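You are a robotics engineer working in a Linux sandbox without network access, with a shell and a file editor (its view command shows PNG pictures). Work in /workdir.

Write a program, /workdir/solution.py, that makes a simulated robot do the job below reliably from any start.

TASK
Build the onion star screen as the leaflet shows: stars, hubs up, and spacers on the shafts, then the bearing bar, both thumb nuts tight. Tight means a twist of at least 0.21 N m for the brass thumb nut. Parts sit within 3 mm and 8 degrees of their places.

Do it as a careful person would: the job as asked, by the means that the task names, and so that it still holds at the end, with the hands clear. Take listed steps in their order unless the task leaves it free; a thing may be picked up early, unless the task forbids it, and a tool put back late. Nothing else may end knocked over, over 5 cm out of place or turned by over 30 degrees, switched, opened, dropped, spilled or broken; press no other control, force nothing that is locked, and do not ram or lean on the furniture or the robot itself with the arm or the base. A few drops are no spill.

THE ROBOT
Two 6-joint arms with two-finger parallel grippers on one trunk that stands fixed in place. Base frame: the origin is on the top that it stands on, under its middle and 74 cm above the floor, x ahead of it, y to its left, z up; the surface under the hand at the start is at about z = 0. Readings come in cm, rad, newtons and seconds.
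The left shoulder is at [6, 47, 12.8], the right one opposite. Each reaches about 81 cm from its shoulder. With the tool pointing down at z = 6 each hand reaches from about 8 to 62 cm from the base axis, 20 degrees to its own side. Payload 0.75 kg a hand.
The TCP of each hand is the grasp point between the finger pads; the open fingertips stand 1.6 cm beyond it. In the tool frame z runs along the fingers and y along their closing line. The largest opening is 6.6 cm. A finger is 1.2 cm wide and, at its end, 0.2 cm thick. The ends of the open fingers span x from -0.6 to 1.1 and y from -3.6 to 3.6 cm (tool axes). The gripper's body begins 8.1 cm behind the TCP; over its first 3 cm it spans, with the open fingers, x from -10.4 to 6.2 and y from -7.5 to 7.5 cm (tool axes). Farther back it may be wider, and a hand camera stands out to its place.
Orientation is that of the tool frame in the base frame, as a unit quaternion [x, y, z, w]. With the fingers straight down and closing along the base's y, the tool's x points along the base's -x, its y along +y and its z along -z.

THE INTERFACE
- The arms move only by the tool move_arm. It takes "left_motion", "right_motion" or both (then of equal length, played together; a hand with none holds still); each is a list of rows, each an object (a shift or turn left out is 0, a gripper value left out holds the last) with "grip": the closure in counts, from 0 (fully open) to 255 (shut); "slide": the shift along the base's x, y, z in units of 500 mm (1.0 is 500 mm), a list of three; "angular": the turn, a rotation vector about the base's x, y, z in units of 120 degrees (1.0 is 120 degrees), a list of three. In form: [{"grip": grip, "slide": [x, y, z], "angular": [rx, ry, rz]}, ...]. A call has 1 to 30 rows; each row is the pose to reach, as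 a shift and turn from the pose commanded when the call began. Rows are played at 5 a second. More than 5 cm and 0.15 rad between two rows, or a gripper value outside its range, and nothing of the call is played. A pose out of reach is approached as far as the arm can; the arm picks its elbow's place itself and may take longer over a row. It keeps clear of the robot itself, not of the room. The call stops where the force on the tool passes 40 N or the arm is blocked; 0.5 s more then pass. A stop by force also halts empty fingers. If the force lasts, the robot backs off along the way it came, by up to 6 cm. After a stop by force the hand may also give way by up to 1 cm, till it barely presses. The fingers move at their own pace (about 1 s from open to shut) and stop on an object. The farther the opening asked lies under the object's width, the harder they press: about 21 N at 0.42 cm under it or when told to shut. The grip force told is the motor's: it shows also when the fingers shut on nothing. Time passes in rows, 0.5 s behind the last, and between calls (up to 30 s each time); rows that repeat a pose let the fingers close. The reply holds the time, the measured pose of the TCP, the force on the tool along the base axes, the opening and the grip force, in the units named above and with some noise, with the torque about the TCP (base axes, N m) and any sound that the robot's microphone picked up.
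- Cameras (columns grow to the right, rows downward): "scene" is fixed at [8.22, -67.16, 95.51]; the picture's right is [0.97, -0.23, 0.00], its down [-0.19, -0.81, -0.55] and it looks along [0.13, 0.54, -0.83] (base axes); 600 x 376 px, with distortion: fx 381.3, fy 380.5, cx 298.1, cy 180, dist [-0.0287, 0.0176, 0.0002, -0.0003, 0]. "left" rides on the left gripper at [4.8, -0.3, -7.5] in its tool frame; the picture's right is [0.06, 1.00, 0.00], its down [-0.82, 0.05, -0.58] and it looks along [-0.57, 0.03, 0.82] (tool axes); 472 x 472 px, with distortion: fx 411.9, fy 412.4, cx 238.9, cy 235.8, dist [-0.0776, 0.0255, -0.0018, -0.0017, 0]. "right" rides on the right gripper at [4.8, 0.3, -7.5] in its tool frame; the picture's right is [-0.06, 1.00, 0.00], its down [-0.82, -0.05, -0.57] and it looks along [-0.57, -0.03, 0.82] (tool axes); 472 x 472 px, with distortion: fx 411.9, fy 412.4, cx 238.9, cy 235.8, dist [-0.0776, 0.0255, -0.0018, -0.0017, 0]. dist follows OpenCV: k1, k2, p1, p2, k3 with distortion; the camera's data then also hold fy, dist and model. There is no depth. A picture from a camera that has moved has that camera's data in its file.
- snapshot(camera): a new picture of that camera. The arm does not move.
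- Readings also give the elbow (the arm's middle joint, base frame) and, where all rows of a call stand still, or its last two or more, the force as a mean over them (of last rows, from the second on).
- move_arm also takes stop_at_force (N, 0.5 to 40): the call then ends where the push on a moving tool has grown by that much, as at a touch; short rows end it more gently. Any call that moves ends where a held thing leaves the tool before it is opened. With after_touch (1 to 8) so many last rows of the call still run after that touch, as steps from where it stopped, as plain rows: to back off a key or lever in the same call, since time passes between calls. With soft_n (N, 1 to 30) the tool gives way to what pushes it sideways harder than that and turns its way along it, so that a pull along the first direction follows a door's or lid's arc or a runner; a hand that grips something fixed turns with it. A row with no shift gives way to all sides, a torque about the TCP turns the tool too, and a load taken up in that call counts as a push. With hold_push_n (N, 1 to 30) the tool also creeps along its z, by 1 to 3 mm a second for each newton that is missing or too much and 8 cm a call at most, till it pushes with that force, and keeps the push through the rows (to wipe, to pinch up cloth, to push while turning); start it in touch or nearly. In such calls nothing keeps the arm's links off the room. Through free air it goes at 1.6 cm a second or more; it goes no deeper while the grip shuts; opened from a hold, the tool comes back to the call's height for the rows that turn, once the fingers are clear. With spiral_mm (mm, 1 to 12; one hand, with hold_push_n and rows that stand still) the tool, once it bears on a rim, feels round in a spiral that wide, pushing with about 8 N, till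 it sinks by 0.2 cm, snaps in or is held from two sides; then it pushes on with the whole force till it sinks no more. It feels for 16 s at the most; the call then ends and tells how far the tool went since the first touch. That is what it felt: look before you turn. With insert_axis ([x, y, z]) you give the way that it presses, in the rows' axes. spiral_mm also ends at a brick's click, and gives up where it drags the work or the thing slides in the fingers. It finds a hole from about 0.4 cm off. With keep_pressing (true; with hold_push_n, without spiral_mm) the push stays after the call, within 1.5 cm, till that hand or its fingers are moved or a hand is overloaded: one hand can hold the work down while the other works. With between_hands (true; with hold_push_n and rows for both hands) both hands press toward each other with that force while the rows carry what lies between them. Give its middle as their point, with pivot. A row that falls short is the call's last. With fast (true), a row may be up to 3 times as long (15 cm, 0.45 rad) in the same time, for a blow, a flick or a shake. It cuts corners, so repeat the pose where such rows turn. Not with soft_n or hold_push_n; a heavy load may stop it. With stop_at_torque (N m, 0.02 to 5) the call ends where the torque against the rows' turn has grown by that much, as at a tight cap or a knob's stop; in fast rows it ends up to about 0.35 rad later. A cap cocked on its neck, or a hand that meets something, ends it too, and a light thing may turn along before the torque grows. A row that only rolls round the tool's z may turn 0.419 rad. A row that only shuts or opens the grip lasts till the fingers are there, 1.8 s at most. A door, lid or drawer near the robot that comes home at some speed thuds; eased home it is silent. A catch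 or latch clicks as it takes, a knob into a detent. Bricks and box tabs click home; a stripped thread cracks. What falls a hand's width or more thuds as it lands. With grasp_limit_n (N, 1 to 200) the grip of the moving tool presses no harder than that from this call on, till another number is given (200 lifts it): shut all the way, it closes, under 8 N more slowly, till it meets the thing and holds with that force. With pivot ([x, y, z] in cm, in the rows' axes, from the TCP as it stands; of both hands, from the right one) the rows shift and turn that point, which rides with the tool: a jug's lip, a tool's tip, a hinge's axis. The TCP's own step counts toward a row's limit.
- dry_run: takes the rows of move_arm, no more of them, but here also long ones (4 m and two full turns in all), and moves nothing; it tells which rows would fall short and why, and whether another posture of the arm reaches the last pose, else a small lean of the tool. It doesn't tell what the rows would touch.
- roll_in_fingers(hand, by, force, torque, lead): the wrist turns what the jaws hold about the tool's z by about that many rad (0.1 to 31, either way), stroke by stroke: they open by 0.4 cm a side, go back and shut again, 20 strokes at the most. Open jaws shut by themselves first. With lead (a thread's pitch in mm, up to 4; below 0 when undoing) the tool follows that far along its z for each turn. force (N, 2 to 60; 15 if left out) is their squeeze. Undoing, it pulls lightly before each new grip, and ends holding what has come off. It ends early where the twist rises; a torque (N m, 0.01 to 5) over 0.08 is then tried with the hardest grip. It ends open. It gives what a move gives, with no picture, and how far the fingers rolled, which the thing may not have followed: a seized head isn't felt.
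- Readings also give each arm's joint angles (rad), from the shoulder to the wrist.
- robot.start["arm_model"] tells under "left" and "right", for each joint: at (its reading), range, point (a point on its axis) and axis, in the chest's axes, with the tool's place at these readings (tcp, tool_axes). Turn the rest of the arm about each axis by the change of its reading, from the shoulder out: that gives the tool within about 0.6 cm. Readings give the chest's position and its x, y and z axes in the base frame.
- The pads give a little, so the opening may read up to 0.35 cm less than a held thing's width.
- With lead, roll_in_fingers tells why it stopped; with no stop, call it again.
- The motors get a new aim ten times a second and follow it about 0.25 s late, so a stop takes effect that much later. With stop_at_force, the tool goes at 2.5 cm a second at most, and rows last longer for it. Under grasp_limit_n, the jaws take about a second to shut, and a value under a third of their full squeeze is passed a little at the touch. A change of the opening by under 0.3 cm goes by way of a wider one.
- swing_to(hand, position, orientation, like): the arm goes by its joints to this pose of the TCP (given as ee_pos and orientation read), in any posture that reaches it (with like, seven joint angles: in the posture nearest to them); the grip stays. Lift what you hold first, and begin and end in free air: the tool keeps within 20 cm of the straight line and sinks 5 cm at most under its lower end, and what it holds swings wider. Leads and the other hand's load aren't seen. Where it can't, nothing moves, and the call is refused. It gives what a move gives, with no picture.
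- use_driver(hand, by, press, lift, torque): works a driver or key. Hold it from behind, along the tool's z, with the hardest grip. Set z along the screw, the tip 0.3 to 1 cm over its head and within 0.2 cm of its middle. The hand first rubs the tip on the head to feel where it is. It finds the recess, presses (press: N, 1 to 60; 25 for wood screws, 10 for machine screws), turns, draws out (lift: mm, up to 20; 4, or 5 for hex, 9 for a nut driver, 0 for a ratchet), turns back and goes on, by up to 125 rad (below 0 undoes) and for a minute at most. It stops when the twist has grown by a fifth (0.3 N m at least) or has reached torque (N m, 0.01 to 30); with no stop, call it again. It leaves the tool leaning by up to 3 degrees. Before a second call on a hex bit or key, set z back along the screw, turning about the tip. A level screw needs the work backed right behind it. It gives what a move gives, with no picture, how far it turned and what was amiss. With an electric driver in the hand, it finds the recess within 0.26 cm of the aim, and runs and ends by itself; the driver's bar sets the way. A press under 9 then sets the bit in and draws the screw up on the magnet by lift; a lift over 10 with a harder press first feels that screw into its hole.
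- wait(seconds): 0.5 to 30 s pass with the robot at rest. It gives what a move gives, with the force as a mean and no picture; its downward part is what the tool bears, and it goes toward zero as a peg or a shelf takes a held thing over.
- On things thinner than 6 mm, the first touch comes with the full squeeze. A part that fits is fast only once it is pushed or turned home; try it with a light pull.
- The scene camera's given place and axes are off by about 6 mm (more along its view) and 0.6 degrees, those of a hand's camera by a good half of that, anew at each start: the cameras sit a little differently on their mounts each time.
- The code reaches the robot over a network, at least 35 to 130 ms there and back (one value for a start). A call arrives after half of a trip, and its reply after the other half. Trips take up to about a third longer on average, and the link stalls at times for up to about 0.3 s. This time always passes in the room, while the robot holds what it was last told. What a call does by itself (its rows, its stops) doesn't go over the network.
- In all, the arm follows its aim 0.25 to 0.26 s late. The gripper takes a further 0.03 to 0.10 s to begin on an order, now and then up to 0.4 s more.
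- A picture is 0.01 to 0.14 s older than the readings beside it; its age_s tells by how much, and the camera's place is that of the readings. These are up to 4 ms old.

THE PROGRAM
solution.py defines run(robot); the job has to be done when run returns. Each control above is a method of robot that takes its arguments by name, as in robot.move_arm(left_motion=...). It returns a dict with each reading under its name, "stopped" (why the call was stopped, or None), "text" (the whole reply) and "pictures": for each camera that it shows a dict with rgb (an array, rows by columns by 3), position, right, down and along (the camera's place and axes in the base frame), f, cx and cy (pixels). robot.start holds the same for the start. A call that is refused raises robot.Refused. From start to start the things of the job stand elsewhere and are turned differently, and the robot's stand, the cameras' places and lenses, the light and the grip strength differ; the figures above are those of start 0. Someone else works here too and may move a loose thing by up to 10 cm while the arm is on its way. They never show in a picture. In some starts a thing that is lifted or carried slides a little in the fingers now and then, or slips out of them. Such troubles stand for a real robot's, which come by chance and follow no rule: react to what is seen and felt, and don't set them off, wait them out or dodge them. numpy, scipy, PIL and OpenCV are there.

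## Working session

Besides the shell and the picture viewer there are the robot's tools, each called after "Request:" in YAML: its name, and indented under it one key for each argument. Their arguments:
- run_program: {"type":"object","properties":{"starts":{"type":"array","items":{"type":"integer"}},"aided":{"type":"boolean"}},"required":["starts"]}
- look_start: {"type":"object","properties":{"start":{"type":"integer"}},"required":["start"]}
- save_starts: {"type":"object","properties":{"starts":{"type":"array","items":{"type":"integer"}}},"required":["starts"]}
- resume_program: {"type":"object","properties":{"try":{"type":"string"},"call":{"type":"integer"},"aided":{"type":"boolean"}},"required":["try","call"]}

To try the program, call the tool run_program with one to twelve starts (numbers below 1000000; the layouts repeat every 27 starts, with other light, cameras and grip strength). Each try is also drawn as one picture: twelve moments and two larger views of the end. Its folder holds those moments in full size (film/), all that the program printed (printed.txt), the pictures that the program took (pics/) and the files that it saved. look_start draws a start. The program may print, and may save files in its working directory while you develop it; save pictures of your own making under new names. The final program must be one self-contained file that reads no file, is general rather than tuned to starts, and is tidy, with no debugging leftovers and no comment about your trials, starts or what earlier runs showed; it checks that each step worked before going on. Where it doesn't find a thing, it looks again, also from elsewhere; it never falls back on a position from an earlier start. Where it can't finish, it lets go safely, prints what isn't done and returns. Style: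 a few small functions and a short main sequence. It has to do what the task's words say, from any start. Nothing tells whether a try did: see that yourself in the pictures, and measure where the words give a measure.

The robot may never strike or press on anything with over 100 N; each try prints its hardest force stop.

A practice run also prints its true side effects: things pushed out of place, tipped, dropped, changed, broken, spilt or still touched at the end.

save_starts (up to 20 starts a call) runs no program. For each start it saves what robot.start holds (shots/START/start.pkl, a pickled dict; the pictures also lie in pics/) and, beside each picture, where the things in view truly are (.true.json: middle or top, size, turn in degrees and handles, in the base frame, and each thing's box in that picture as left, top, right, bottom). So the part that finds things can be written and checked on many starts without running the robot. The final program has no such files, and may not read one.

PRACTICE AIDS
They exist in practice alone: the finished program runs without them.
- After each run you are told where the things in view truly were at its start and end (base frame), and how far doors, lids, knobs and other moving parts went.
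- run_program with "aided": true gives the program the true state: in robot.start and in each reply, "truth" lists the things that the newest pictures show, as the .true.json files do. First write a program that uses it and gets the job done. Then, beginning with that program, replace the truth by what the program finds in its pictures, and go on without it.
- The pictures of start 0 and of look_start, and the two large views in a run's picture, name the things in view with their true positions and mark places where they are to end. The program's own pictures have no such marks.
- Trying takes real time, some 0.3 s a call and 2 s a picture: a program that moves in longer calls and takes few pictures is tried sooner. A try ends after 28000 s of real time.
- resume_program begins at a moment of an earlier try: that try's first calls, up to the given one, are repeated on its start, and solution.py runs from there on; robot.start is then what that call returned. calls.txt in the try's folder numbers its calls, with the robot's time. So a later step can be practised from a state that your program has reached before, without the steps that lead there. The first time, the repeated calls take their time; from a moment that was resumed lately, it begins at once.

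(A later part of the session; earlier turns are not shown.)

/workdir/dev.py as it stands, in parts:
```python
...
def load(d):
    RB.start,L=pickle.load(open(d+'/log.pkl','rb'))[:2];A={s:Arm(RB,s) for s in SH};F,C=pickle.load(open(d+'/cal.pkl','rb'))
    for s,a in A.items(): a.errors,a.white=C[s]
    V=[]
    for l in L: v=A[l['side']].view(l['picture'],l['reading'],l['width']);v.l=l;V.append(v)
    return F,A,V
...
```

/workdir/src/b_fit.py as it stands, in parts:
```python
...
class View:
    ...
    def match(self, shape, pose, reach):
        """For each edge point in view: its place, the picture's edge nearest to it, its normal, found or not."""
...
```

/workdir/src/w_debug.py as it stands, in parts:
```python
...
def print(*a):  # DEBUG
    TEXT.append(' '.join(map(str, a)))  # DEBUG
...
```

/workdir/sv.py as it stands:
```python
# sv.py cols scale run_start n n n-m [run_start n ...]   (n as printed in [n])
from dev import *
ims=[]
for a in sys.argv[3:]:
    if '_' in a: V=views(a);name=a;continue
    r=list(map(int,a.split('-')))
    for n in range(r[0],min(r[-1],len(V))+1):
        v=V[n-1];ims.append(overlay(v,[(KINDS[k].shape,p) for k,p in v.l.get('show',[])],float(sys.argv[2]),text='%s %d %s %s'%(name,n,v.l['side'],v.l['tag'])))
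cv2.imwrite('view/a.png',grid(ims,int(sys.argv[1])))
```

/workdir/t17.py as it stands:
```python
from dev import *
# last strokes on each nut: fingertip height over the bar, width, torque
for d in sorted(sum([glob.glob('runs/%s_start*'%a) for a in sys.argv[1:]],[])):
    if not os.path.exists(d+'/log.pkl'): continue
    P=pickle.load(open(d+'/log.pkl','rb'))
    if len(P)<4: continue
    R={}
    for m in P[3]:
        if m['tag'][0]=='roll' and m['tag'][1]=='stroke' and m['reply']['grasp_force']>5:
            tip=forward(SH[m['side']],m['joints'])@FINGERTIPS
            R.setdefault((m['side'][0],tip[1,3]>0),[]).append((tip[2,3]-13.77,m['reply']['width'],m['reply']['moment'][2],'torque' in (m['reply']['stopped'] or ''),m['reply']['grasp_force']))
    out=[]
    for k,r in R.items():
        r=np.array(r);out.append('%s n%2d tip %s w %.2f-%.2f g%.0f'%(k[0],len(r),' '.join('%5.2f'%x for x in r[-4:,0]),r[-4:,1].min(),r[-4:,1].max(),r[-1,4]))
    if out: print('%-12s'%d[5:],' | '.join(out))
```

Request:
run_program:
  starts: [27,28,29,30,31,32,33,34,35,36,37,38]

```text
start 27: the program ran to its end; ended at 1318 s after 686 calls; force stops 0; side effects: none; picture: runs/031_start27/film.png
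truly, at the start (base frame, cm): cleaning star middle [13.8, 24.6, 1.1], turned 81.0 degrees; hex spacer middle [38.9, -20.4, 1.1], turned 113.0 degrees; cleaning star middle [9.7, -13.1, 1.1], turned 162.0 degrees; hex spacer middle [23.1, -5.9, 1.1], turned 88.0 degrees; cleaning star middle [30.4, 19.3, 1.1], turned -176.0 degrees; hex spacer middle [42.6, -12.5, 1.1], turned -20.0 degrees; cleaning star middle [47.2, -47.1, 1.1], turned -90.0 degrees; hex spacer middle [48.2, -11.1, 1.1], turned -115.0 degrees; cleaning star middle [14.0, 4.1, 1.1], turned 159.0 degrees; hex spacer middle [57.5, 27.0, 1.1], turned -88.0 degrees; cleaning star middle [35.0, -45.3, 1.1], turned -33.0 degrees; hex spacer middle [47.2, -29.2, 1.1], turned 58.0 degrees; cleaning star middle [27.0, -28.5, 1.1], turned 58.0 degrees; hex spacer middle [39.3, -1.6, 1.1], turned -29.0 degrees; cleaning star middle [32.9, 34.0, 1.1], turned 151.0 degrees; bearing bar middle [48.8, 21.7, 1.8], turned -90.0 degrees
truly, at the end (base frame, cm): cleaning star middle [32.5, -0.1, 7.3], turned 150.0 degrees; cleaning star middle [32.5, -11.9, 11.6], turned 150.0 degrees; cleaning star middle [32.5, -6.0, 5.1], turned 150.0 degrees; cleaning star middle [32.5, -0.1, 11.6], turned 150.0 degrees; hex spacer middle [32.5, -0.1, 9.4], turned -150.0 degrees; cleaning star middle [32.5, -6.0, 9.4], turned 30.0 degrees; hex spacer middle [32.5, -0.1, 5.1], turned 30.0 degrees; cleaning star middle [32.5, -0.1, 2.9], turned 90.0 degrees; bearing bar middle [32.4, -5.9, 13.4], turned -90.0 degrees; brass thumb nut middle [32.5, 5.8, 14.6], turned 77.0 degrees; wooden rest middle [48.8, 21.7, 0.7], turned -90.0 degrees
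Trying again: the thumb nut has moved.
Trying again: the thumb nut isn't as it was.
ALL DONE

start 28: the program ran to its end; ended at 1341 s after 690 calls; force stops 0; side effects: none; picture: runs/031_start28/film.png
truly, at the start (base frame, cm): cleaning star middle [20.0, 41.5, 1.1], turned -28.0 degrees; hex spacer middle [23.1, -3.3, 1.1], turned 95.0 degrees; cleaning star middle [54.7, -31.7, 1.1], turned 148.0 degrees; hex spacer middle [40.2, -3.2, 1.1], turned 166.0 degrees; cleaning star middle [38.5, 24.5, 1.1], turned 46.0 degrees; hex spacer middle [16.5, -9.1, 1.1], turned 78.0 degrees; cleaning star middle [33.9, -35.6, 1.1], turned 119.0 degrees; hex spacer middle [40.9, 6.0, 1.1], turned 24.0 degrees; cleaning star middle [18.4, 19.9, 1.1], turned -140.0 degrees; hex spacer middle [28.9, 19.2, 1.1], turned 79.0 degrees; cleaning star middle [8.3, -20.5, 1.1], turned 147.0 degrees; hex spacer middle [42.5, 13.4, 1.1], turned -97.0 degrees; cleaning star middle [37.3, -17.9, 1.1], turned -104.0 degrees; hex spacer middle [47.7, -16.2, 1.1], turned -137.0 degrees; cleaning star middle [34.3, 38.6, 1.1], turned -7.0 degrees; bearing bar middle [49.2, 28.8, 1.8], turned -92.0 degrees
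truly, at the end (base frame, cm): cleaning star middle [32.5, 9.9, 2.9], turned -90.0 degrees; cleaning star middle [32.5, -1.9, 7.3], turned -151.0 degrees; cleaning star middle [32.5, 4.0, 5.1], turned 30.0 degrees; cleaning star middle [32.5, -1.9, 2.9], turned 150.0 degrees; hex spacer middle [32.5, 4.0, 2.9], turned -30.0 degrees; cleaning star middle [32.5, 9.9, 11.6], turned -152.0 degrees; hex spacer middle [32.5, 9.9, 5.1], turned 150.0 degrees; cleaning star middle [32.5, 4.0, 9.4], turned 150.0 degrees; hex spacer middle [32.5, 9.9, 9.4], turned -151.0 degrees; cleaning star middle [32.5, -1.9, 11.6], turned -90.0 degrees; cleaning star middle [32.5, 9.9, 7.3], turned -90.0 degrees; bearing bar middle [32.5, 4.0, 13.4], turned -90.0 degrees; brass thumb nut middle [32.5, 15.8, 14.6], turned -141.0 degrees; brass thumb nut middle [32.5, -7.8, 14.6], turned 98.0 degrees; wooden rest middle [49.1, 28.8, 0.7], turned -92.0 degrees
Trying again: the orange star has moved.
Trying again: the orange star isn't as it was.
ALL DONE

start 29: the program ran to its end; ended at 1344 s after 674 calls; force stops 0; side effects: none; picture: runs/031_start29/film.png
truly, at the start (base frame, cm): cleaning star middle [10.3, 22.2, 1.1], turned 172.0 degrees; hex spacer middle [17.2, -7.8, 1.1], turned 108.0 degrees; cleaning star middle [27.5, -25.9, 1.1], turned -34.0 degrees; hex spacer middle [22.7, 17.2, 1.1], turned 103.0 degrees; cleaning star middle [34.8, 14.6, 1.1], turned -12.0 degrees; hex spacer middle [43.5, 1.2, 1.1], turned 58.0 degrees; cleaning star middle [38.5, -44.1, 1.1], turned -92.0 degrees; hex spacer middle [18.2, -22.7, 1.1], turned 21.0 degrees; cleaning star middle [20.7, 7.2, 1.1], turned -40.0 degrees; hex spacer middle [41.5,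 -16.1, 1.1], turned -125.0 degrees; cleaning star middle [11.6, -34.3, 1.1], turned -151.0 degrees; cleaning star middle [45.1, -27.5, 1.1], turned -52.0 degrees; hex spacer middle [50.7, 0.3, 1.1], turned 104.0 degrees; cleaning star middle [29.6, 26.1, 1.1], turned 3.0 degrees; bearing bar middle [48.6, 19.7, 1.8], turned -93.0 degrees; brass thumb nut middle [49.2, -15.0, 0.8], turned 174.0 degrees
truly, at the end (base frame, cm): cleaning star middle [32.5, -0.1, 7.3], turned 148.0 degrees; cleaning star middle [32.5, -11.9, 11.6], turned -30.0 degrees; hex spacer middle [32.5, -0.1, 5.1], turned 90.0 degrees; cleaning star middle [32.5, -6.0, 5.1], turned -30.0 degrees; hex spacer middle [32.5, -0.1, 9.4], turned 90.0 degrees; cleaning star middle [32.5, -11.9, 2.9], turned -30.0 degrees; cleaning star middle [32.5, -0.1, 11.6], turned -30.0 degrees; cleaning star middle [32.5, -6.0, 9.4], turned -91.0 degrees; hex spacer middle [32.5, -6.0, 2.9], turned 150.0 degrees; cleaning star middle [32.5, -12.0, 7.3], turned -30.0 degrees; cleaning star middle [32.5, -0.1, 2.9], turned -30.0 degrees; bearing bar middle [32.4, -5.9, 13.4], turned -90.0 degrees; brass thumb nut middle [32.5, -17.8, 14.6], turned 139.0 degrees; brass thumb nut middle [32.5, 5.8, 14.6], turned 31.0 degrees; wooden rest middle [48.6, 19.7, 0.7], turned -93.0 degrees
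Trying again: the orange star has moved.
Trying again: the orange star isn't as it was.
ALL DONE

start 30: the program ran to its end; ended at 1338 s after 670 calls; force stops 0; side effects: none; picture: runs/031_start30/film.png
truly, at the start (base frame, cm): cleaning star middle [15.1, 31.2, 1.1], turned -48.0 degrees; hex spacer middle [40.8, -23.1, 1.1], turned -42.0 degrees; cleaning star middle [20.6, -34.1, 1.1], turned -116.0 degrees; hex spacer middle [40.1, -6.9, 1.1], turned -138.0 degrees; cleaning star middle [37.4, 15.2, 1.1], turned -79.0 degrees; hex spacer middle [28.4, 10.4, 1.1], turned -67.0 degrees; cleaning star middle [48.3, -42.2, 1.1], turned -166.0 degrees; hex spacer middle [58.8, -31.1, 1.1], turned -83.0 degrees; cleaning star middle [9.9, 12.7, 1.1], turned -116.0 degrees; hex spacer middle [43.0, -17.5, 1.1], turned -75.0 degrees; cleaning star middle [33.7, -41.2, 1.1], turned -161.0 degrees; hex spacer middle [40.5, 6.3, 1.1], turned -7.0 degrees; cleaning star middle [20.6, -16.0, 1.1], turned 166.0 degrees; hex spacer middle [50.1, -18.1, 1.1], turned 80.0 degrees; cleaning star middle [30.4, 31.7, 1.1], turned 105.0 degrees; bearing bar middle [48.4, 18.2, 1.8], turned -91.0 degrees
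truly, at the end (base frame, cm): cleaning star middle [32.5, -0.1, 7.3], turned 91.0 degrees; cleaning star middle [32.5, -11.9, 7.3], turned -91.0 degrees; cleaning star middle [32.5, -6.0, 5.1], turned -92.0 degrees; hex spacer middle [32.5, -0.1, 5.1], turned -30.0 degrees; cleaning star middle [32.5, -11.9, 2.9], turned -90.0 degrees; cleaning star middle [32.5, -0.1, 11.6], turned -90.0 degrees; cleaning star middle [32.5, -6.0, 9.4], turned -90.0 degrees; cleaning star middle [32.5, -11.9, 11.6], turned 150.0 degrees; cleaning star middle [32.5, -0.1, 2.9], turned 90.0 degrees; bearing bar middle [32.4, -5.9, 13.4], turned -90.0 degrees; brass thumb nut middle [32.5, 5.8, 14.6], turned 159.0 degrees; wooden rest middle [48.4, 18.2, 0.7], turned -91.0 degrees
ALL DONE

start 31: the program ran to its end; ended at 1602 s after 769 calls; force stops 0; side effects: none; picture: runs/031_start31/film.png
truly, at the start (base frame, cm): cleaning star middle [9.2, 20.2, 1.1], turned 6.0 degrees; hex spacer middle [28.8, 19.5, 1.1], turned 143.0 degrees; cleaning star middle [27.4, -16.8, 1.1], turned -8.0 degrees; hex spacer middle [35.8, -11.8, 1.1], turned -162.0 degrees; cleaning star middle [38.2, 20.8, 1.1], turned -42.0 degrees; hex spacer middle [26.4, -3.8, 1.1], turned -61.0 degrees; cleaning star middle [42.1, -35.6, 1.1], turned 39.0 degrees; hex spacer middle [37.8, -25.2, 1.1], turned -93.0 degrees; cleaning star middle [22.1, 10.0, 1.1], turned -81.0 degrees; hex spacer middle [49.0, 2.0, 1.1], turned -108.0 degrees; cleaning star middle [21.5, -34.1, 1.1], turned -59.0 degrees; hex spacer middle [38.1, -19.0, 1.1], turned -116.0 degrees; cleaning star middle [60.6, -29.2, 1.1], turned 128.0 degrees; hex spacer middle [47.4, -14.9, 1.1], turned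 80.0 degrees; cleaning star middle [38.6, 45.8, 1.1], turned -164.0 degrees; bearing bar middle [49.5, 29.5, 1.8], turned -90.0 degrees
truly, at the end (base frame, cm): cleaning star middle [32.5, 9.9, 7.3], turned 30.0 degrees; cleaning star middle [32.5, -1.9, 11.6], turned -31.0 degrees; cleaning star middle [32.5, 4.0, 5.1], turned 30.0 degrees; hex spacer middle [32.5, 4.0, 2.9], turned -150.0 degrees; cleaning star middle [32.5, -1.9, 2.9], turned 91.0 degrees; cleaning star middle [32.5, 9.9, 11.6], turned -88.0 degrees; cleaning star middle [32.5, 4.0, 9.4], turned -32.0 degrees; cleaning star middle [32.5, -1.9, 7.3], turned 90.0 degrees; hex spacer middle [32.5, 9.9, 9.4], turned 150.0 degrees; cleaning star middle [32.5, 9.9, 2.9], turned 150.0 degrees; bearing bar middle [32.5, 4.0, 13.4], turned -90.0 degrees; brass thumb nut middle [32.5, -7.8, 14.6], turned 171.0 degrees; brass thumb nut middle [32.5, 15.8, 14.6], turned -86.0 degrees; wooden rest middle [49.5, 29.5, 0.7], turned -90.0 degrees
Trying again: the spacer doesn't come up with the fingers.
Trying again: the spacer has moved.
Trying again: the spacer isn't as it was.
Trying again: the arm was stopped on its way.
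ALL DONE

start 32: the program ran to its end; ended at 1272 s after 682 calls; force stops 0; side effects: none; picture: runs/031_start32/film.png
truly, at the start (base frame, cm): cleaning star middle [23.7, 36.9, 1.1], turned 174.0 degrees; hex spacer middle [39.2, -3.4, 1.1], turned 90.0 degrees; cleaning star middle [13.3, -5.2, 1.1], turned 161.0 degrees; hex spacer middle [49.5, 8.6, 1.1], turned -29.0 degrees; cleaning star middle [41.8, 26.0, 1.1], turned -76.0 degrees; hex spacer middle [47.3, -9.4, 1.1], turned 150.0 degrees; cleaning star middle [39.2, -39.0, 1.1], turned 147.0 degrees; hex spacer middle [18.4, -16.1, 1.1], turned 45.0 degrees; cleaning star middle [19.8, 20.3, 1.1], turned -75.0 degrees; hex spacer middle [41.7, 13.2, 1.1], turned 48.0 degrees; cleaning star middle [10.1, -30.1, 1.1], turned -109.0 degrees; hex spacer middle [20.1, 5.5, 1.1], turned 151.0 degrees; cleaning star middle [36.7, -24.2, 1.1], turned 98.0 degrees; hex spacer middle [20.2, -24.8, 1.1], turned -27.0 degrees; cleaning star middle [36.3, 42.9, 1.1], turned -35.0 degrees; bearing bar middle [54.8, 30.9, 1.8], turned -85.0 degrees
truly, at the end (base frame, cm): cleaning star middle [32.5, 9.9, 7.3], turned -150.0 degrees; hex spacer middle [32.5, 4.0, 2.9], turned -150.0 degrees; cleaning star middle [32.5, -1.9, 11.6], turned 151.0 degrees; hex spacer middle [32.5, 9.9, 5.1], turned -30.0 degrees; cleaning star middle [32.5, 4.0, 5.1], turned -90.0 degrees; hex spacer middle [32.5, 9.9, 9.4], turned -149.0 degrees; cleaning star middle [32.5, -1.9, 2.9], turned -150.0 degrees; hex spacer middle [32.5, 4.0, 11.6], turned 30.0 degrees; cleaning star middle [32.5, 9.9, 11.6], turned -90.0 degrees; hex spacer middle [32.5, -1.9, 5.1], turned 30.0 degrees; cleaning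 star middle [32.5, 4.0, 9.4], turned -90.0 degrees; hex spacer middle [32.5, 4.0, 7.3], turned 151.0 degrees; cleaning star middle [32.5, -1.9, 7.3], turned 150.0 degrees; hex spacer middle [32.5, -1.9, 9.4], turned -30.0 degrees; cleaning star middle [32.5, 9.9, 2.9], turned -90.0 degrees; bearing bar middle [32.4, 4.1, 13.4], turned -90.0 degrees
ALL DONE

start 33: the program ran to its end; ended at 1440 s after 725 calls; force stops 0; side effects: none; picture: runs/031_start33/film.png
truly, at the start (base frame, cm): cleaning star middle [17.5, 35.5, 1.1], turned 74.0 degrees; hex spacer middle [45.5, -6.4, 1.1], turned 44.0 degrees; cleaning star middle [23.8, -24.5, 1.1], turned -175.0 degrees; hex spacer middle [11.8, -4.0, 1.1], turned 180.0 degrees; cleaning star middle [37.7, 23.9, 1.1], turned -100.0 degrees; hex spacer middle [50.0, -38.0, 1.1], turned -135.0 degrees; cleaning star middle [51.2, -46.5, 1.1], turned -84.0 degrees; hex spacer middle [40.3, -21.2, 1.1], turned -120.0 degrees; cleaning star middle [13.9, 10.6, 1.1], turned 168.0 degrees; hex spacer middle [26.4, 2.1, 1.1], turned -164.0 degrees; cleaning star middle [36.6, -46.0, 1.1], turned 105.0 degrees; hex spacer middle [37.7, 11.8, 1.1], turned -44.0 degrees; cleaning star middle [40.9, -30.0, 1.1], turned 175.0 degrees; hex spacer middle [48.9, -20.6, 1.1], turned -48.0 degrees; cleaning star middle [35.6, 38.2, 1.1], turned -25.0 degrees; bearing bar middle [48.1, 19.5, 1.8], turned -87.0 degrees
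truly, at the end (base frame, cm): cleaning star middle [32.5, -0.1, 7.3], turned -30.0 degrees; cleaning star middle [32.5, -12.0, 11.6], turned -150.0 degrees; cleaning star middle [32.5, -6.0, 5.1], turned -150.0 degrees; cleaning star middle [32.5, -11.9, 2.9], turned -30.0 degrees; cleaning star middle [32.5, -0.1, 11.6], turned -150.0 degrees; cleaning star middle [32.5, -6.0, 9.4], turned 152.0 degrees; hex spacer middle [32.5, -0.1, 5.1], turned 30.0 degrees; cleaning star middle [32.5, -11.9, 7.3], turned -150.0 degrees; cleaning star middle [32.5, -0.1, 2.9], turned -90.0 degrees; bearing bar middle [32.5, -5.9, 13.4], turned -90.0 degrees; brass thumb nut middle [32.5, -17.8, 14.6], turned 57.0 degrees; brass thumb nut middle [32.5, 5.8, 14.6], turned 108.0 degrees; wooden rest middle [48.1, 19.5, 0.7], turned -87.0 degrees
Trying again: the orange star doesn't come up with the fingers.
ALL DONE

start 34: the program ran to its end; ended at 1475 s after 740 calls; force stops 0; side effects: none; picture: runs/031_start34/film.png
truly, at the start (base frame, cm): cleaning star middle [20.2, 43.6, 1.1], turned 41.0 degrees; hex spacer middle [39.3, -5.8, 1.1], turned -6.0 degrees; cleaning star middle [18.5, -6.2, 1.1], turned 111.0 degrees; hex spacer middle [21.3, 8.6, 1.1], turned 35.0 degrees; cleaning star middle [33.7, 31.9, 1.1], turned -19.0 degrees; hex spacer middle [34.4, 7.6, 1.1], turned 90.0 degrees; cleaning star middle [38.3, -39.6, 1.1], turned -36.0 degrees; hex spacer middle [22.9, -17.8, 1.1], turned 129.0 degrees; cleaning star middle [6.3, 18.7, 1.1], turned 82.0 degrees; hex spacer middle [30.1, 20.7, 1.1], turned -42.0 degrees; cleaning star middle [16.6, -35.1, 1.1], turned 9.0 degrees; hex spacer middle [40.9, 4.7, 1.1], turned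 35.0 degrees; cleaning star middle [32.9, -20.4, 1.1], turned 112.0 degrees; hex spacer middle [12.3, 3.9, 1.1], turned 27.0 degrees; cleaning star middle [39.1, 49.9, 1.1], turned 6.0 degrees; bearing bar middle [43.7, 26.5, 1.8], turned -88.0 degrees
truly, at the end (base frame, cm): cleaning star middle [27.5, 9.9, 7.3], turned -150.0 degrees; cleaning star middle [27.5, -1.9, 11.6], turned 150.0 degrees; cleaning star middle [27.5, 4.0, 5.1], turned -30.0 degrees; cleaning star middle [27.5, -1.9, 2.9], turned 30.0 degrees; cleaning star middle [27.5, 9.9, 11.6], turned 91.0 degrees; cleaning star middle [27.5, 4.0, 9.4], turned 30.0 degrees; cleaning star middle [27.5, -1.9, 7.3], turned 90.0 degrees; cleaning star middle [27.5, 9.9, 2.9], turned -30.0 degrees; bearing bar middle [27.5, 4.1, 13.4], turned -90.0 degrees; brass thumb nut middle [27.5, -7.8, 14.6], turned -81.0 degrees; brass thumb nut middle [27.5, 15.8, 14.6], turned 176.0 degrees; wooden rest middle [43.7, 26.5, 0.7], turned -88.0 degrees
Trying again: the green star has moved.
Trying again: the green star isn't as it was.
Trying again: the orange star doesn't come up with the fingers.
Trying again: the orange star doesn't come up with the fingers.
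Trying again: the arm was stopped on its way.
ALL DONE

start 35: the program ran to its end; ended at 1347 s after 698 calls; force stops 0; side effects: none; picture: runs/031_start35/film.png
truly, at the start (base frame, cm): cleaning star middle [17.7, 34.3, 1.1], turned 78.0 degrees; hex spacer middle [40.3, 9.6, 1.1], turned 8.0 degrees; cleaning star middle [19.2, -6.2, 1.1], turned -161.0 degrees; hex spacer middle [14.8, -15.0, 1.1], turned -167.0 degrees; cleaning star middle [46.4, -9.0, 1.1], turned 168.0 degrees; hex spacer middle [18.2, 14.4, 1.1], turned 143.0 degrees; cleaning star middle [52.6, -47.5, 1.1], turned 70.0 degrees; hex spacer middle [22.2, -23.5, 1.1], turned -164.0 degrees; cleaning star middle [22.0, 5.8, 1.1], turned 171.0 degrees; hex spacer middle [29.9, 15.6, 1.1], turned -22.0 degrees; cleaning star middle [31.0, -45.3, 1.1], turned 163.0 degrees; cleaning star middle [36.7, -32.7, 1.1], turned 162.0 degrees; hex spacer middle [47.1, -27.5, 1.1], turned 133.0 degrees; cleaning star middle [36.7, 31.8, 1.1], turned -48.0 degrees; bearing bar middle [49.7, 17.9, 1.8], turned -90.0 degrees; brass thumb nut middle [46.4, -35.1, 0.8], turned -129.0 degrees
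truly, at the end (base frame, cm): cleaning star middle [32.5, -0.1, 2.9], turned -30.0 degrees; hex spacer middle [32.5, -6.0, 7.3], turned 28.0 degrees; cleaning star middle [32.5, -11.9, 11.6], turned 151.0 degrees; cleaning star middle [32.5, -6.0, 5.1], turned -150.0 degrees; cleaning star middle [32.5, -11.9, 2.9], turned 150.0 degrees; hex spacer middle [32.5, -11.9, 9.5], turned -150.0 degrees; cleaning star middle [32.5, -0.1, 11.6], turned 150.0 degrees; cleaning star middle [32.5, -6.0, 9.4], turned -148.0 degrees; hex spacer middle [32.5, -0.1, 9.4], turned -150.0 degrees; cleaning star middle [32.5, -11.9, 7.3], turned -150.0 degrees; hex spacer middle [32.5, -11.9, 5.1], turned 150.0 degrees; cleaning star middle [32.5, -0.1, 7.3], turned -87.0 degrees; bearing bar middle [32.5, -6.1, 13.4], turned -90.0 degrees; brass thumb nut middle [32.5, -17.8, 14.6], turned -141.0 degrees; brass thumb nut middle [32.5, 5.8, 14.6], turned 161.0 degrees; wooden rest middle [49.7, 17.9, 0.7], turned -90.0 degrees
ALL DONE

start 36: the program ran to its end; ended at 1286 s after 662 calls; force stops 0; side effects: none; picture: runs/031_start36/film.png
truly, at the start (base frame, cm): cleaning star middle [24.9, 49.4, 1.1], turned -17.0 degrees; hex spacer middle [18.9, 13.4, 1.1], turned 12.0 degrees; cleaning star middle [17.6, 0.2, 1.1], turned 101.0 degrees; hex spacer middle [47.7, -15.1, 1.1], turned -8.0 degrees; cleaning star middle [38.4, 31.8, 1.1], turned -49.0 degrees; hex spacer middle [43.1, 10.4, 1.1], turned -173.0 degrees; cleaning star middle [10.1, -34.1, 1.1], turned 13.0 degrees; hex spacer middle [40.4, 2.0, 1.1], turned -173.0 degrees; cleaning star middle [19.9, 28.9, 1.1], turned -60.0 degrees; hex spacer middle [61.8, 33.9, 1.1],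 turned 35.0 degrees; cleaning star middle [34.9, -26.7, 1.1], turned 125.0 degrees; hex spacer middle [35.8, 20.4, 1.1], turned 88.0 degrees; cleaning star middle [29.1, -14.8, 1.1], turned 87.0 degrees; hex spacer middle [39.1, -5.7, 1.1], turned -129.0 degrees; cleaning star middle [39.0, 46.9, 1.1], turned -160.0 degrees; bearing bar middle [49.5, 29.5, 1.8], turned -90.0 degrees
truly, at the end (base frame, cm): cleaning star middle [32.5, 9.9, 2.9], turned -90.0 degrees; hex spacer middle [32.5, 4.0, 11.6], turned 30.0 degrees; cleaning star middle [32.5, -1.9, 11.6], turned 90.0 degrees; hex spacer middle [32.5, -1.9, 9.4], turned 28.0 degrees; cleaning star middle [32.5, 4.0, 5.1], turned -90.0 degrees; cleaning star middle [32.5, -1.9, 7.3], turned -150.0 degrees; hex spacer middle [32.5, 4.0, 2.9], turned -150.0 degrees; cleaning star middle [32.5, 9.9, 11.6], turned 30.0 degrees; hex spacer middle [32.5, 9.9, 5.1], turned -30.0 degrees; cleaning star middle [32.5, 4.0, 9.4], turned 150.0 degrees; hex spacer middle [32.5, 9.9, 9.4], turned 90.0 degrees; cleaning star middle [32.5, -1.9, 2.9], turned 30.0 degrees; hex spacer middle [32.5, -1.9, 5.1], turned -30.0 degrees; cleaning star middle [32.5, 9.9, 7.3], turned 150.0 degrees; bearing bar middle [32.5, 4.1, 13.4], turned -90.0 degrees; brass thumb nut middle [32.5, 15.8, 14.6], turned -2.0 degrees
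ALL DONE

start 37: the program ran to its end; ended at 1249 s after 666 calls; force stops 0; side effects: none; picture: runs/031_start37/film.png
truly, at the start (base frame, cm): cleaning star middle [31.1, 45.3, 1.1], turned 33.0 degrees; hex spacer middle [37.0, 15.4, 1.1], turned 122.0 degrees; cleaning star middle [16.6, -11.5, 1.1], turned 99.0 degrees; hex spacer middle [21.8, 20.1, 1.1], turned -180.0 degrees; cleaning star middle [34.0, 27.0, 1.1], turned -56.0 degrees; hex spacer middle [36.1, 1.3, 1.1], turned -48.0 degrees; cleaning star middle [32.2, -35.7, 1.1], turned 93.0 degrees; hex spacer middle [38.3, -5.4, 1.1], turned 55.0 degrees; cleaning star middle [12.1, 4.0, 1.1], turned -12.0 degrees; hex spacer middle [43.7, 10.9, 1.1], turned -44.0 degrees; cleaning star middle [20.6, -26.3, 1.1], turned 166.0 degrees; hex spacer middle [36.9, 9.2, 1.1], turned -51.0 degrees; cleaning star middle [34.8, -15.8, 1.1], turned -26.0 degrees; hex spacer middle [59.1, -26.6, 1.1], turned -90.0 degrees; cleaning star middle [17.6, 30.8, 1.1], turned -8.0 degrees; bearing bar middle [44.5, 29.5, 1.8], turned -90.0 degrees
truly, at the end (base frame, cm): cleaning star middle [27.5, 9.9, 2.9], turned -30.0 degrees; hex spacer middle [27.5, 9.9, 9.4], turned 92.0 degrees; cleaning star middle [27.5, -1.9, 11.6], turned 90.0 degrees; hex spacer middle [27.5, 9.9, 5.1], turned -89.0 degrees; cleaning star middle [27.5, 4.0, 5.1], turned -87.0 degrees; hex spacer middle [27.5, 4.0, 2.9], turned -90.0 degrees; cleaning star middle [27.5, -1.9, 2.9], turned 150.0 degrees; cleaning star middle [27.5, 9.9, 11.6], turned 30.0 degrees; cleaning star middle [27.5, 4.0, 9.4], turned 150.0 degrees; cleaning star middle [27.5, -1.9, 7.3], turned -31.0 degrees; cleaning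 star middle [27.5, 9.9, 7.3], turned -148.0 degrees; bearing bar middle [27.4, 4.1, 13.4], turned -90.0 degrees; brass thumb nut middle [27.5, 15.8, 14.6], turned -179.0 degrees; brass thumb nut middle [27.5, -7.8, 14.6], turned 105.0 degrees; wooden rest middle [44.5, 29.5, 0.7], turned -90.0 degrees
ALL DONE

start 38: the program ran to its end; ended at 1400 s after 716 calls; force stops 0; side effects: none; picture: runs/031_start38/film.png
truly, at the start (base frame, cm): cleaning star middle [23.5, 37.6, 1.1], turned 111.0 degrees; hex spacer middle [43.7, 4.6, 1.1], turned 39.0 degrees; cleaning star middle [10.5, -17.5, 1.1], turned -12.0 degrees; hex spacer middle [49.9, -21.1, 1.1], turned 60.0 degrees; cleaning star middle [16.3, 9.5, 1.1], turned 91.0 degrees; hex spacer middle [53.2, -38.1, 1.1], turned 41.0 degrees; cleaning star middle [28.9, -46.5, 1.1], turned 40.0 degrees; hex spacer middle [26.1, 14.8, 1.1], turned -115.0 degrees; cleaning star middle [23.2, 24.3, 1.1], turned -3.0 degrees; hex spacer middle [40.8, -12.3, 1.1], turned -109.0 degrees; cleaning star middle [40.5, -25.5, 1.1], turned 49.0 degrees; hex spacer middle [49.1, -4.2, 1.1], turned 63.0 degrees; cleaning star middle [22.8, -15.3, 1.1], turned 153.0 degrees; hex spacer middle [62.6, -26.5, 1.1], turned -146.0 degrees; cleaning star middle [35.6, 36.8, 1.1], turned -10.0 degrees; bearing bar middle [49.5, 24.5, 1.8], turned -90.0 degrees
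truly, at the end (base frame, cm): cleaning star middle [32.5, 4.9, 2.9], turned 150.0 degrees; hex spacer middle [32.5, 4.9, 9.4], turned -30.0 degrees; cleaning star middle [32.5, -6.9, 7.3], turned -31.0 degrees; cleaning star middle [32.5, -1.0, 5.1], turned 90.0 degrees; cleaning star middle [32.5, -6.9, 2.9], turned 90.0 degrees; cleaning star middle [32.5, 4.9, 11.6], turned -29.0 degrees; hex spacer middle [32.5, -1.0, 2.9], turned -90.0 degrees; cleaning star middle [32.5, -1.0, 9.4], turned 91.0 degrees; cleaning star middle [32.5, -6.9, 11.6], turned 150.0 degrees; cleaning star middle [32.5, 4.9, 7.3], turned -29.0 degrees; bearing bar middle [32.4, -1.0, 13.4], turned -90.0 degrees; brass thumb nut middle [32.5, 10.8, 14.6], turned -101.0 degrees; brass thumb nut middle [32.5, -12.8, 14.6], turned 153.0 degrees; wooden rest middle [49.5, 24.5, 0.7], turned -90.0 degrees
Trying again: the green star doesn't come up with the fingers.
ALL DONE
```

```bash
cd /workdir && export OMP_NUM_THREADS=1 && python t17.py 031 && grep -H "^STOP" runs/031_start*/log.txt | grep -v "torque grew\|as much as was asked" | cut -c10-150; grep -H -B1 "doesn't come up" runs/031_start*/log.txt | grep -c "left the tool"; cat mg.py | head -20; ls runs/031_start27/film
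```

```text
031_start27  r n13 tip  0.61  0.94  0.83  0.44 w 2.69-2.69 g33 | l n11 tip  1.13  0.92  0.66  0.90 w 2.69-2.69 g33
031_start28  r n11 tip  0.72  0.48  0.40  0.71 w 2.71-2.71 g21 | l n11 tip  0.33  0.47  0.51  0.67 w 2.71-2.71 g21
031_start29  r n11 tip  0.76  0.67  0.59  0.80 w 2.71-2.72 g21 | l n11 tip  1.10  0.78  0.67  0.53 w 2.71-2.72 g20
031_start30  r n11 tip  0.66  0.67  0.63  0.64 w 2.69-2.74 g33 | l n12 tip  0.85  0.89  0.35  0.33 w 2.69-2.69 g33
031_start31  r n13 tip  0.81  0.45  0.35  0.55 w 2.69-2.71 g33 | l n11 tip  0.82  0.81  0.58  0.34 w 2.69-2.80 g33
031_start32  r n11 tip  0.68  0.56  0.53  0.36 w 2.69-2.72 g33 | l n11 tip  0.80  0.94  0.57  0.56 w 2.69-2.69 g33
031_start33  r n13 tip  0.53  0.51  0.81  0.44 w 2.72-2.92 g22 | l n13 tip  0.95  0.54  0.72  0.50 w 2.72-2.72 g22
031_start34  r n11 tip  0.73  0.70  0.55  0.36 w 2.70-2.70 g26 | l n13 tip  0.51  0.47  0.47  0.38 w 2.70-2.92 g26
031_start35  r n11 tip  0.68  0.56  0.51  0.49 w 2.70-2.70 g27 | l n11 tip  0.94  0.77  0.67  0.51 w 2.70-2.70 g27
031_start36  r n11 tip  0.66  0.46  0.32  0.24 w 2.70-2.70 g24 | l n11 tip  0.72  0.54  0.41  0.29 w 2.70-2.70 g25
031_start37  r n11 tip  0.64  0.49  0.34  0.62 w 2.70-2.72 g26 | l n11 tip  0.89  0.67  0.42  0.43 w 2.70-2.89 g26
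031_start38  r n12 tip  0.41  0.49  0.52  0.59 w 2.72-2.87 g22 | l n11 tip  0.77  0.57  0.16  0.24 w 2.72-2.72 g22
start31/log.txt:STOP right row 13 (right hand): the held thing left the tool 656.3 [ 53.84 -17.14  17.71] [-13.2  -8.7  -4.7]
start34/log.txt:STOP right row 4 (right hand): the held thing left the tool 476.4 [ 32.67 -20.54   6.32] [-0.3  0.3  0.2]
start34/log.txt:STOP left row 5 (left hand): the held thing left the tool 562.3 [20.48 43.57  6.29] [-0.8 -0.7  2. ]
start34/log.txt:STOP left row 10 (left hand): the held thing left the tool 1210.9 [33.45 11.66 16.47] [-5.2  7.3 -2.4]
2
import sys,cv2,numpy as np
# usage: mg.py out cols scale rot files...
out,cols,sc,rot=sys.argv[1],int(sys.argv[2]),float(sys.argv[3]),int(sys.argv[4])
ims=[]
for f in sys.argv[5:]:
    im=cv2.imread(f)
    if rot: im=im[::-1,::-1].copy()
    im=cv2.resize(im,None,fx=sc,fy=sc,interpolation=cv2.INTER_CUBIC if sc>1 else cv2.INTER_AREA)
    cv2.putText(im,f.split('/')[-1][:-4],(3,14),0,0.5,(0,255,255),1)
    ims.append(im)
h=max(i.shape[0] for i in ims);w=max(i.shape[1] for i in ims)
ims=[cv2.copyMakeBorder(i,0,h-i.shape[0],0,w-i.shape[1],cv2.BORDER_CONSTANT) for i in ims]
while len(ims)%cols: ims.append(np.zeros_like(ims[0]))
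cv2.imwrite(out,np.vstack([np.hstack(ims[i:i+cols]) for i in range(0,len(ims),cols)]))
00_0s.png
01_40s.png
02_77s.png
03_149s.png
04_219s.png
05_310s.png
06_475s.png
07_654s.png
08_850s.png
09_1002s.png
10_1178s.png
11_1318s.png
```

```bash
cd /workdir && export OMP_NUM_THREADS=1 && for s in 31 33 38; do grep -v KEY runs/031_start$s/log.txt | grep -B6 -A8 "doesn't come up" | cut -c1-140; echo; done; python - <<'EOF'
from dev import *
for s in (31,33,38):
    M=pickle.load(open(f'runs/031_start{s}/log.pkl','rb'))[3]
    for i,m in enumerate(M):
        if m['tag'][1:]==['let_go','pick'] and m['tag'][0]=='grip':
            for a in M[i-3:i+1]: r=a['reply'];print(s,a['tag'],r['time'],r['width'],r['grasp_force'],r['ee_pos'],r['stopped'])
EOF
python mg.py view/a.png 4 0.55 0 runs/031_start*/film/11_*.png
```

```text
== spacer [0.  1.8] from [26.7 -4.   1. ] 0  t 109.4
  [31] inspect [26.68, -4.05, -0.16, 0.0, 0.0, 29.1] moved [-0.04, -0.0, -0.02] 0.73
  [31] plan left 4.44 heading -30.93 tilt 31.99 to lean 0.0
  [31] settle 1 [[-0.04, 0.02, 0.47]]
  [32] pre [-0.05, 0.02, 0.1, -0.1, 0.0, -0.2] 0.92
  [32] down [-0.04, 0.04, 0.5] [0.4, -1.5, 4.2]
Trying again: the spacer doesn't come up with the fingers.
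CHECK 1 spacer call 75
  [33] seated [0.01, -0.06, 0.06, 0.0, 0.0, 0.0] 0.17 0.23000000417232513
  [34] seated [-0.03, -0.07, 0.03, 0.0, 0.0, -0.0] 0.11 0.15000000596046448
  [35] seated [-0.01, 0.02, -0.02, -0.0, -0.0, -0.0] 0.15 0.09000000357627869
  [36] seek left missing ['spacer']
  [37] seek left missing ['spacer']
  [38] seek left missing ['spacer']
  [39] seek left missing []

== orange star [ 5.9 10.6] from [14.2 10.3  1.2] 0  t 770.7
  [115] inspect [14.25, 10.3, 0.14, -0.1, -0.0, 17.9] moved [0.03, -0.02, 0.05] 0.74
  [115] plan right 0.0 heading 77.93 tilt 14.95 to lean 0.0
  [115] settle 1 [[-0.08, -0.12, -0.4]]
  [116] pre [0.02, 0.01, -0.08, -0.1, 0.0, -0.3] 0.89
  [116] down [-0.01, -0.0, 0.7] [1.2, 1.8, 2.9]
Trying again: the orange star doesn't come up with the fingers.
CHECK 29 orange star call 415
  [117] seated [-0.04, -0.04, -0.08, 0.1, -0.2, -2.0] 0.1 0.10000000149011612
  [118] seated [0.01, 0.03, 0.03, -0.0, 0.0, -0.2] 0.04 0.09000000357627869
  [119] seated [0.05, -0.01, -0.07, -0.0, 0.0, 0.7] 0.07 0.09000000357627869
  [120] seek right missing ['orange star']
  [121] seek right missing []
CHECK 30 orange star call 425
== orange star [ 5.9 10.6] from [13.8 10.5  0.9] 0  t 820.9

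== green star [0. 4.] from [16.4  9.4  0.9] 0  t 355.9
  [61] inspect [16.39, 9.27, -0.03, 0.0, 0.0, -0.5] moved [-0.03, -0.14, 0.14] 0.8
  [61] plan right 0.52 heading 59.53 tilt 8.02 to lean 0.0
  [61] settle 1 [[-0.1, 0.02, 0.17]]
  [62] pre [-0.02, 0.0, -0.03, -0.1, 0.0, -0.1] 0.93
  [62] down [-0.08, -0.04, 0.72] [0.1, 2.2, 2.5]
Trying again: the green star doesn't come up with the fingers.
CHECK 11 green star call 199
  [63] seated [-0.02, 0.03, -0.07, 0.0, 0.0, 0.9] 0.06 0.0
  [64] seated [0.0, -0.03, -0.01, 0.0, -0.0, -0.3] 0.1 0.0
  [65] seated [-0.0, 0.0, -0.02, -0.1, -0.1, 1.8] 0.06 0.0
  [66] seek right missing ['green star']
  [67] seek right missing []
CHECK 12 green star call 209
== green star [0. 4.] from [16.4  9.3  0.9] 0  t 411.4

31 ['move', 'pick', 'carry_out'] 155.9 4.2 0.0 [26.44, -3.25, 3.75] None
31 ['grip', 'pick', 'carry_out'] 157.9 0.0 25.7 [25.99, -3.49, 3.91] None
31 ['move', 'pick', 'carry_out'] 160.6 0.0 26.1 [26.28, -3.34, 6.24] None
31 ['grip', 'let_go', 'pick'] 162.5 3.8 0.1 [26.3, -3.44, 6.53] None
33 ['move', 'pick', 'carry_out'] 783.2 4.2 0.1 [14.38, 9.54, 4.15] None
33 ['grip', 'pick', 'carry_out'] 785.2 0.0 17.4 [13.86, 9.66, 4.13] None
33 ['move', 'pick', 'carry_out'] 788.0 0.0 17.2 [14.17, 9.69, 6.27] None
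33 ['grip', 'let_go', 'pick'] 789.8 3.8 0.2 [14.17, 9.73, 6.41] None
38 ['move', 'pick', 'carry_out'] 378.1 4.2 0.1 [15.64, 9.8, 4.2] None
38 ['grip', 'pick', 'carry_out'] 380.0 0.0 16.4 [15.68, 9.81, 4.2] None
38 ['move', 'pick', 'carry_out'] 382.7 0.0 16.1 [15.64, 9.78, 6.62] None
38 ['grip', 'let_go', 'pick'] 384.7 3.8 0.0 [15.65, 9.76, 6.72] None
```

View /workdir/view/a.png

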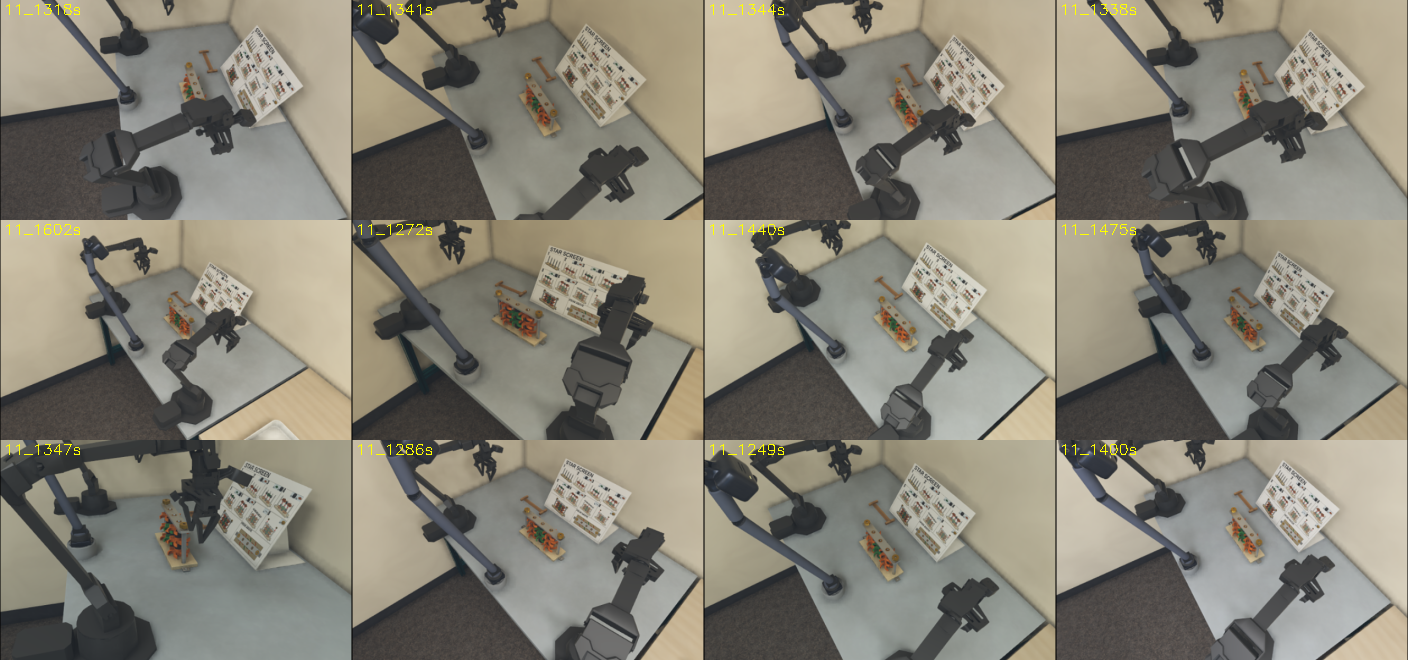

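```bash
cd /workdir && export OMP_NUM_THREADS=1 && cat > mar.py <<'EOF'
import glob,re,sys,numpy as np,ast
np.set_printoptions(precision=2,suppress=True,linewidth=160)
S={}
def add(k,v,w): S.setdefault(k,[]).append((v,w))
for d in sorted(sum([glob.glob('runs/%s_start*'%a) for a in sys.argv[1:]],[])):
    kind='';ok=True
    for l in open(d+'/log.txt'):
        if l.startswith('=='): kind=l.split('[')[0].split()[-1];ok=True
        if l.startswith('Try'): ok=False
        if l.startswith('cal'): add('cal n',int(l.split()[-1]),d[5:]);add('cal miss',float(l.split(']')[-2].split()[-1]),d[5:])
        m=re.match(r' +\[(\d+)\] (\w+) (.*)',l)
        if not m: continue
        w=d[6:8]+'_'+d.split('start')[1]+':'+m[1];n=list(map(float,re.findall(r'-?\d+\.?\d*(?:e-?\d+)?',m[3])))
        if m[2]=='down': add('down z '+kind,n[2],w);add('down xy',np.hypot(*n[:2]),w);add('down Fz',n[5],w)
        if m[2]=='pre' and n[6]>.55: add('pre sup',n[6],w)
        if m[2]=='hold': add('hold sup '+kind,n[6],w);add('hold tilt',np.hypot(*n[3:5]),w);add('hold w '+kind,n[7],w)
        if m[2]=='seated' and ok: add('seated '+kind,n[6]*n[7],w);add('seated z',n[2],w)
        if m[2]=='nut' and ok: add('nut sup',n[6],w)
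        if m[2]=='settle': add('settle n',n[0],w);add('settle z',n[3],w)
        if m[2]=='inspect': add('inspect '+kind,n[-1],w)
        if m[2]=='sink': add('sink Fz',n[9]-n[10],w)
        if m[2]=='WIGGLED': add('wiggle '+kind,n[0],w)
        if m[2]=='leaflet': add('found',sum(n[6:11]),w);add('fallen',n[11],w)
for k,v in sorted(S.items()):
    a=np.array([x for x,_ in v]);print('%-16s %4d'%(k,len(a)),np.percentile(a,[0,2,10,50,90,98,100]),v[a.argmin()][1],v[a.argmax()][1])
EOF
python mar.py 031
```

```text
cal miss           12 [2.3  2.43 2.91 3.65 4.17 5.14 5.4 ] 031_start30 031_start37
cal n              12 [16. 16. 16. 16. 16. 16. 16.] 031_start27 031_start27
down Fz           239 [1.7  2.1  2.6  3.5  4.3  4.72 5.4 ] 31_35:128 31_32:100
down xy           239 [0.   0.01 0.04 0.09 0.18 0.26 0.33] 31_35:112 31_28:154
down z bar         12 [-0.06 -0.05 -0.01  0.07  0.2   0.22  0.22] 31_37:122 31_33:129
down z nut         40 [-0.13 -0.13 -0.11  0.03  0.38  0.55  0.62] 31_29:151 31_31:155
down z spacer      85 [-0.23 -0.19 -0.06  0.09  0.49  0.72  0.76] 31_28:32 31_37:32
down z star       102 [-0.43 -0.21 -0.16  0.01  0.18  0.68  0.72] 31_35:128 31_38:62
fallen             12 [0. 0. 0. 0. 0. 0. 0.] 31_27:30 31_27:30
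found              12 [18. 18. 18. 18. 18. 18. 18.] 31_27:30 31_27:30
hold sup bar       38 [0.71 0.72 0.73 0.86 0.95 0.96 0.96] 31_27:124 31_32:125
hold sup nut       73 [0.89 0.89 0.9  0.94 0.97 0.99 0.99] 31_27:156 31_29:152
hold sup spacer   256 [0.75 0.81 0.84 0.91 0.98 0.99 0.99] 31_27:52 31_28:72
hold sup star     292 [0.75 0.79 0.82 0.86 0.89 0.9  0.93] 31_37:119 31_31:102
hold tilt         659 [ 0.    0.    0.    0.14  0.41  0.81 11.61] 31_27:41 31_36:77
hold w bar         38 [3.96 3.97 3.97 3.98 3.99 4.   4.  ] 31_34:140 31_34:138
hold w nut         73 [2.69 2.69 2.69 2.72 2.89 2.91 2.91] 31_27:155 31_38:140
hold w spacer     256 [2.8  2.8  2.81 2.85 2.87 2.91 2.91] 31_31:132 31_38:95
hold w star       292 [2.69 2.79 2.81 2.84 2.87 2.89 2.9 ] 31_31:91 31_36:77
inspect bar        12 [0.66 0.66 0.68 0.73 0.8  0.82 0.83] 31_29:124 31_31:148
inspect nut        41 [0.8  0.81 0.82 0.86 0.88 0.89 0.91] 31_28:150 31_31:176
inspect spacer     86 [0.5  0.56 0.69 0.82 0.87 0.89 0.9 ] 31_32:31 31_35:69
inspect star      107 [0.64 0.65 0.68 0.73 0.78 0.89 0.92] 31_27:79 31_31:99
nut sup           300 [0.89 0.9  0.92 0.95 0.96 0.97 0.98] 31_27:167 31_38:154
pre sup           239 [0.8  0.84 0.88 0.93 0.98 0.99 0.99] 31_32:32 31_27:32
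seated bar         12 [0.77 0.77 0.79 0.89 0.93 0.93 0.93] 31_38:134 31_34:141
seated spacer      84 [0.45 0.5  0.56 0.84 0.93 0.94 0.96] 31_29:36 31_35:92
seated star        99 [0.07 0.12 0.74 0.81 0.85 0.87 0.87] 31_35:122 31_31:57
seated z          195 [-0.33 -0.21 -0.17 -0.07  0.02  0.07  0.1 ] 31_34:123 31_38:128
settle n          755 [1. 1. 1. 1. 2. 4. 8.] 31_27:31 31_30:126
settle z          755 [-0.43 -0.32 -0.21 -0.01  0.21  0.34  0.52] 31_28:31 31_36:87
sink Fz           936 [-7.7 -2.1 -0.8  0.6  2.4  4.8  9.7] 31_29:59 31_28:137
wiggle spacer       2 [5.27 5.33 5.56 6.75 7.93 8.16 8.22] 31_35:60 31_35:59
wiggle star         4 [ 4.32  4.53  5.35  8.32 10.1  10.51 10.61] 31_30:48 31_28:122
```

```bash
cd /workdir && export OMP_NUM_THREADS=1 && grep -v KEY runs/031_start35/log.txt | grep -B8 -A3 "\[122\] seated" | cut -c1-140; grep -H -A1 " seated " runs/031_start*/log.txt | grep seated | awk '$(NF-1)*$NF<0.5 && $NF>0.3' | cut -c10-140; python sv.py 3 1 31_35 122-124 31_29 36 31_32 31 31_27 124
```

```text
  [120] settle 1 [[0.08, -0.06, 0.04], [0.08, -0.06, 0.05]]
  [121] hold [-0.01, 0.0, 0.01, 0.0, 0.0, 0.1] sup 0.86 w 2.84 27.5
  [121] sink 13.5 [0.07, -0.09, -0.08, 0.0, -0.2, -0.1] [3.7, 5.4, 2.7] 2.0
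  [121] sink 11.87 [-0.07, -0.12, -0.05, 0.0, -0.2, -0.4] [3.1, 5.1, 4.4] 2.0
  [121] sink 11.17 [-0.02, -0.01, 0.59, 0.8, -0.6, -0.4] [2.0, 3.9, 9.3] 2.0
  [121] fall 0.0 heading 59.66
  [121] sink 10.61 [-0.01, 0.04, 1.07, 1.4, -0.9, -0.5] [0.8, 2.1, 11.9] 9.3
CHECK 29 orange star call 430
  [122] seated [0.02, 0.03, 0.08, -0.0, -0.0, -0.6] 0.08 0.8199999928474426
  [123] seated [-0.02, -0.01, -0.04, -0.0, -0.1, 1.4] 0.13 0.8399999737739563
  [124] seated [0.0, 0.04, 0.04, -0.1, 0.1, 1.2] 0.14 0.8500000238418579
  [125] seek right missing ['orange star']
start29/log.txt:  [36] seated [-0.05, -0.05, -0.13, -0.0, -0.1, -0.0] 0.5 0.8999999761581421
start30/log.txt:  [36] seated [-0.05, -0.02, -0.1, -0.0, -0.0, 0.0] 0.5 0.9800000190734863
start35/log.txt:  [122] seated [0.02, 0.03, 0.08, -0.0, -0.0, -0.6] 0.08 0.8199999928474426
start35/log.txt:  [123] seated [-0.02, -0.01, -0.04, -0.0, -0.1, 1.4] 0.13 0.8399999737739563
start35/log.txt:  [124] seated [0.0, 0.04, 0.04, -0.1, 0.1, 1.2] 0.14 0.8500000238418579
start38/log.txt:  [36] seated [-0.03, -0.03, -0.07, -0.1, -0.0, -0.0] 0.51 0.9800000190734863
```

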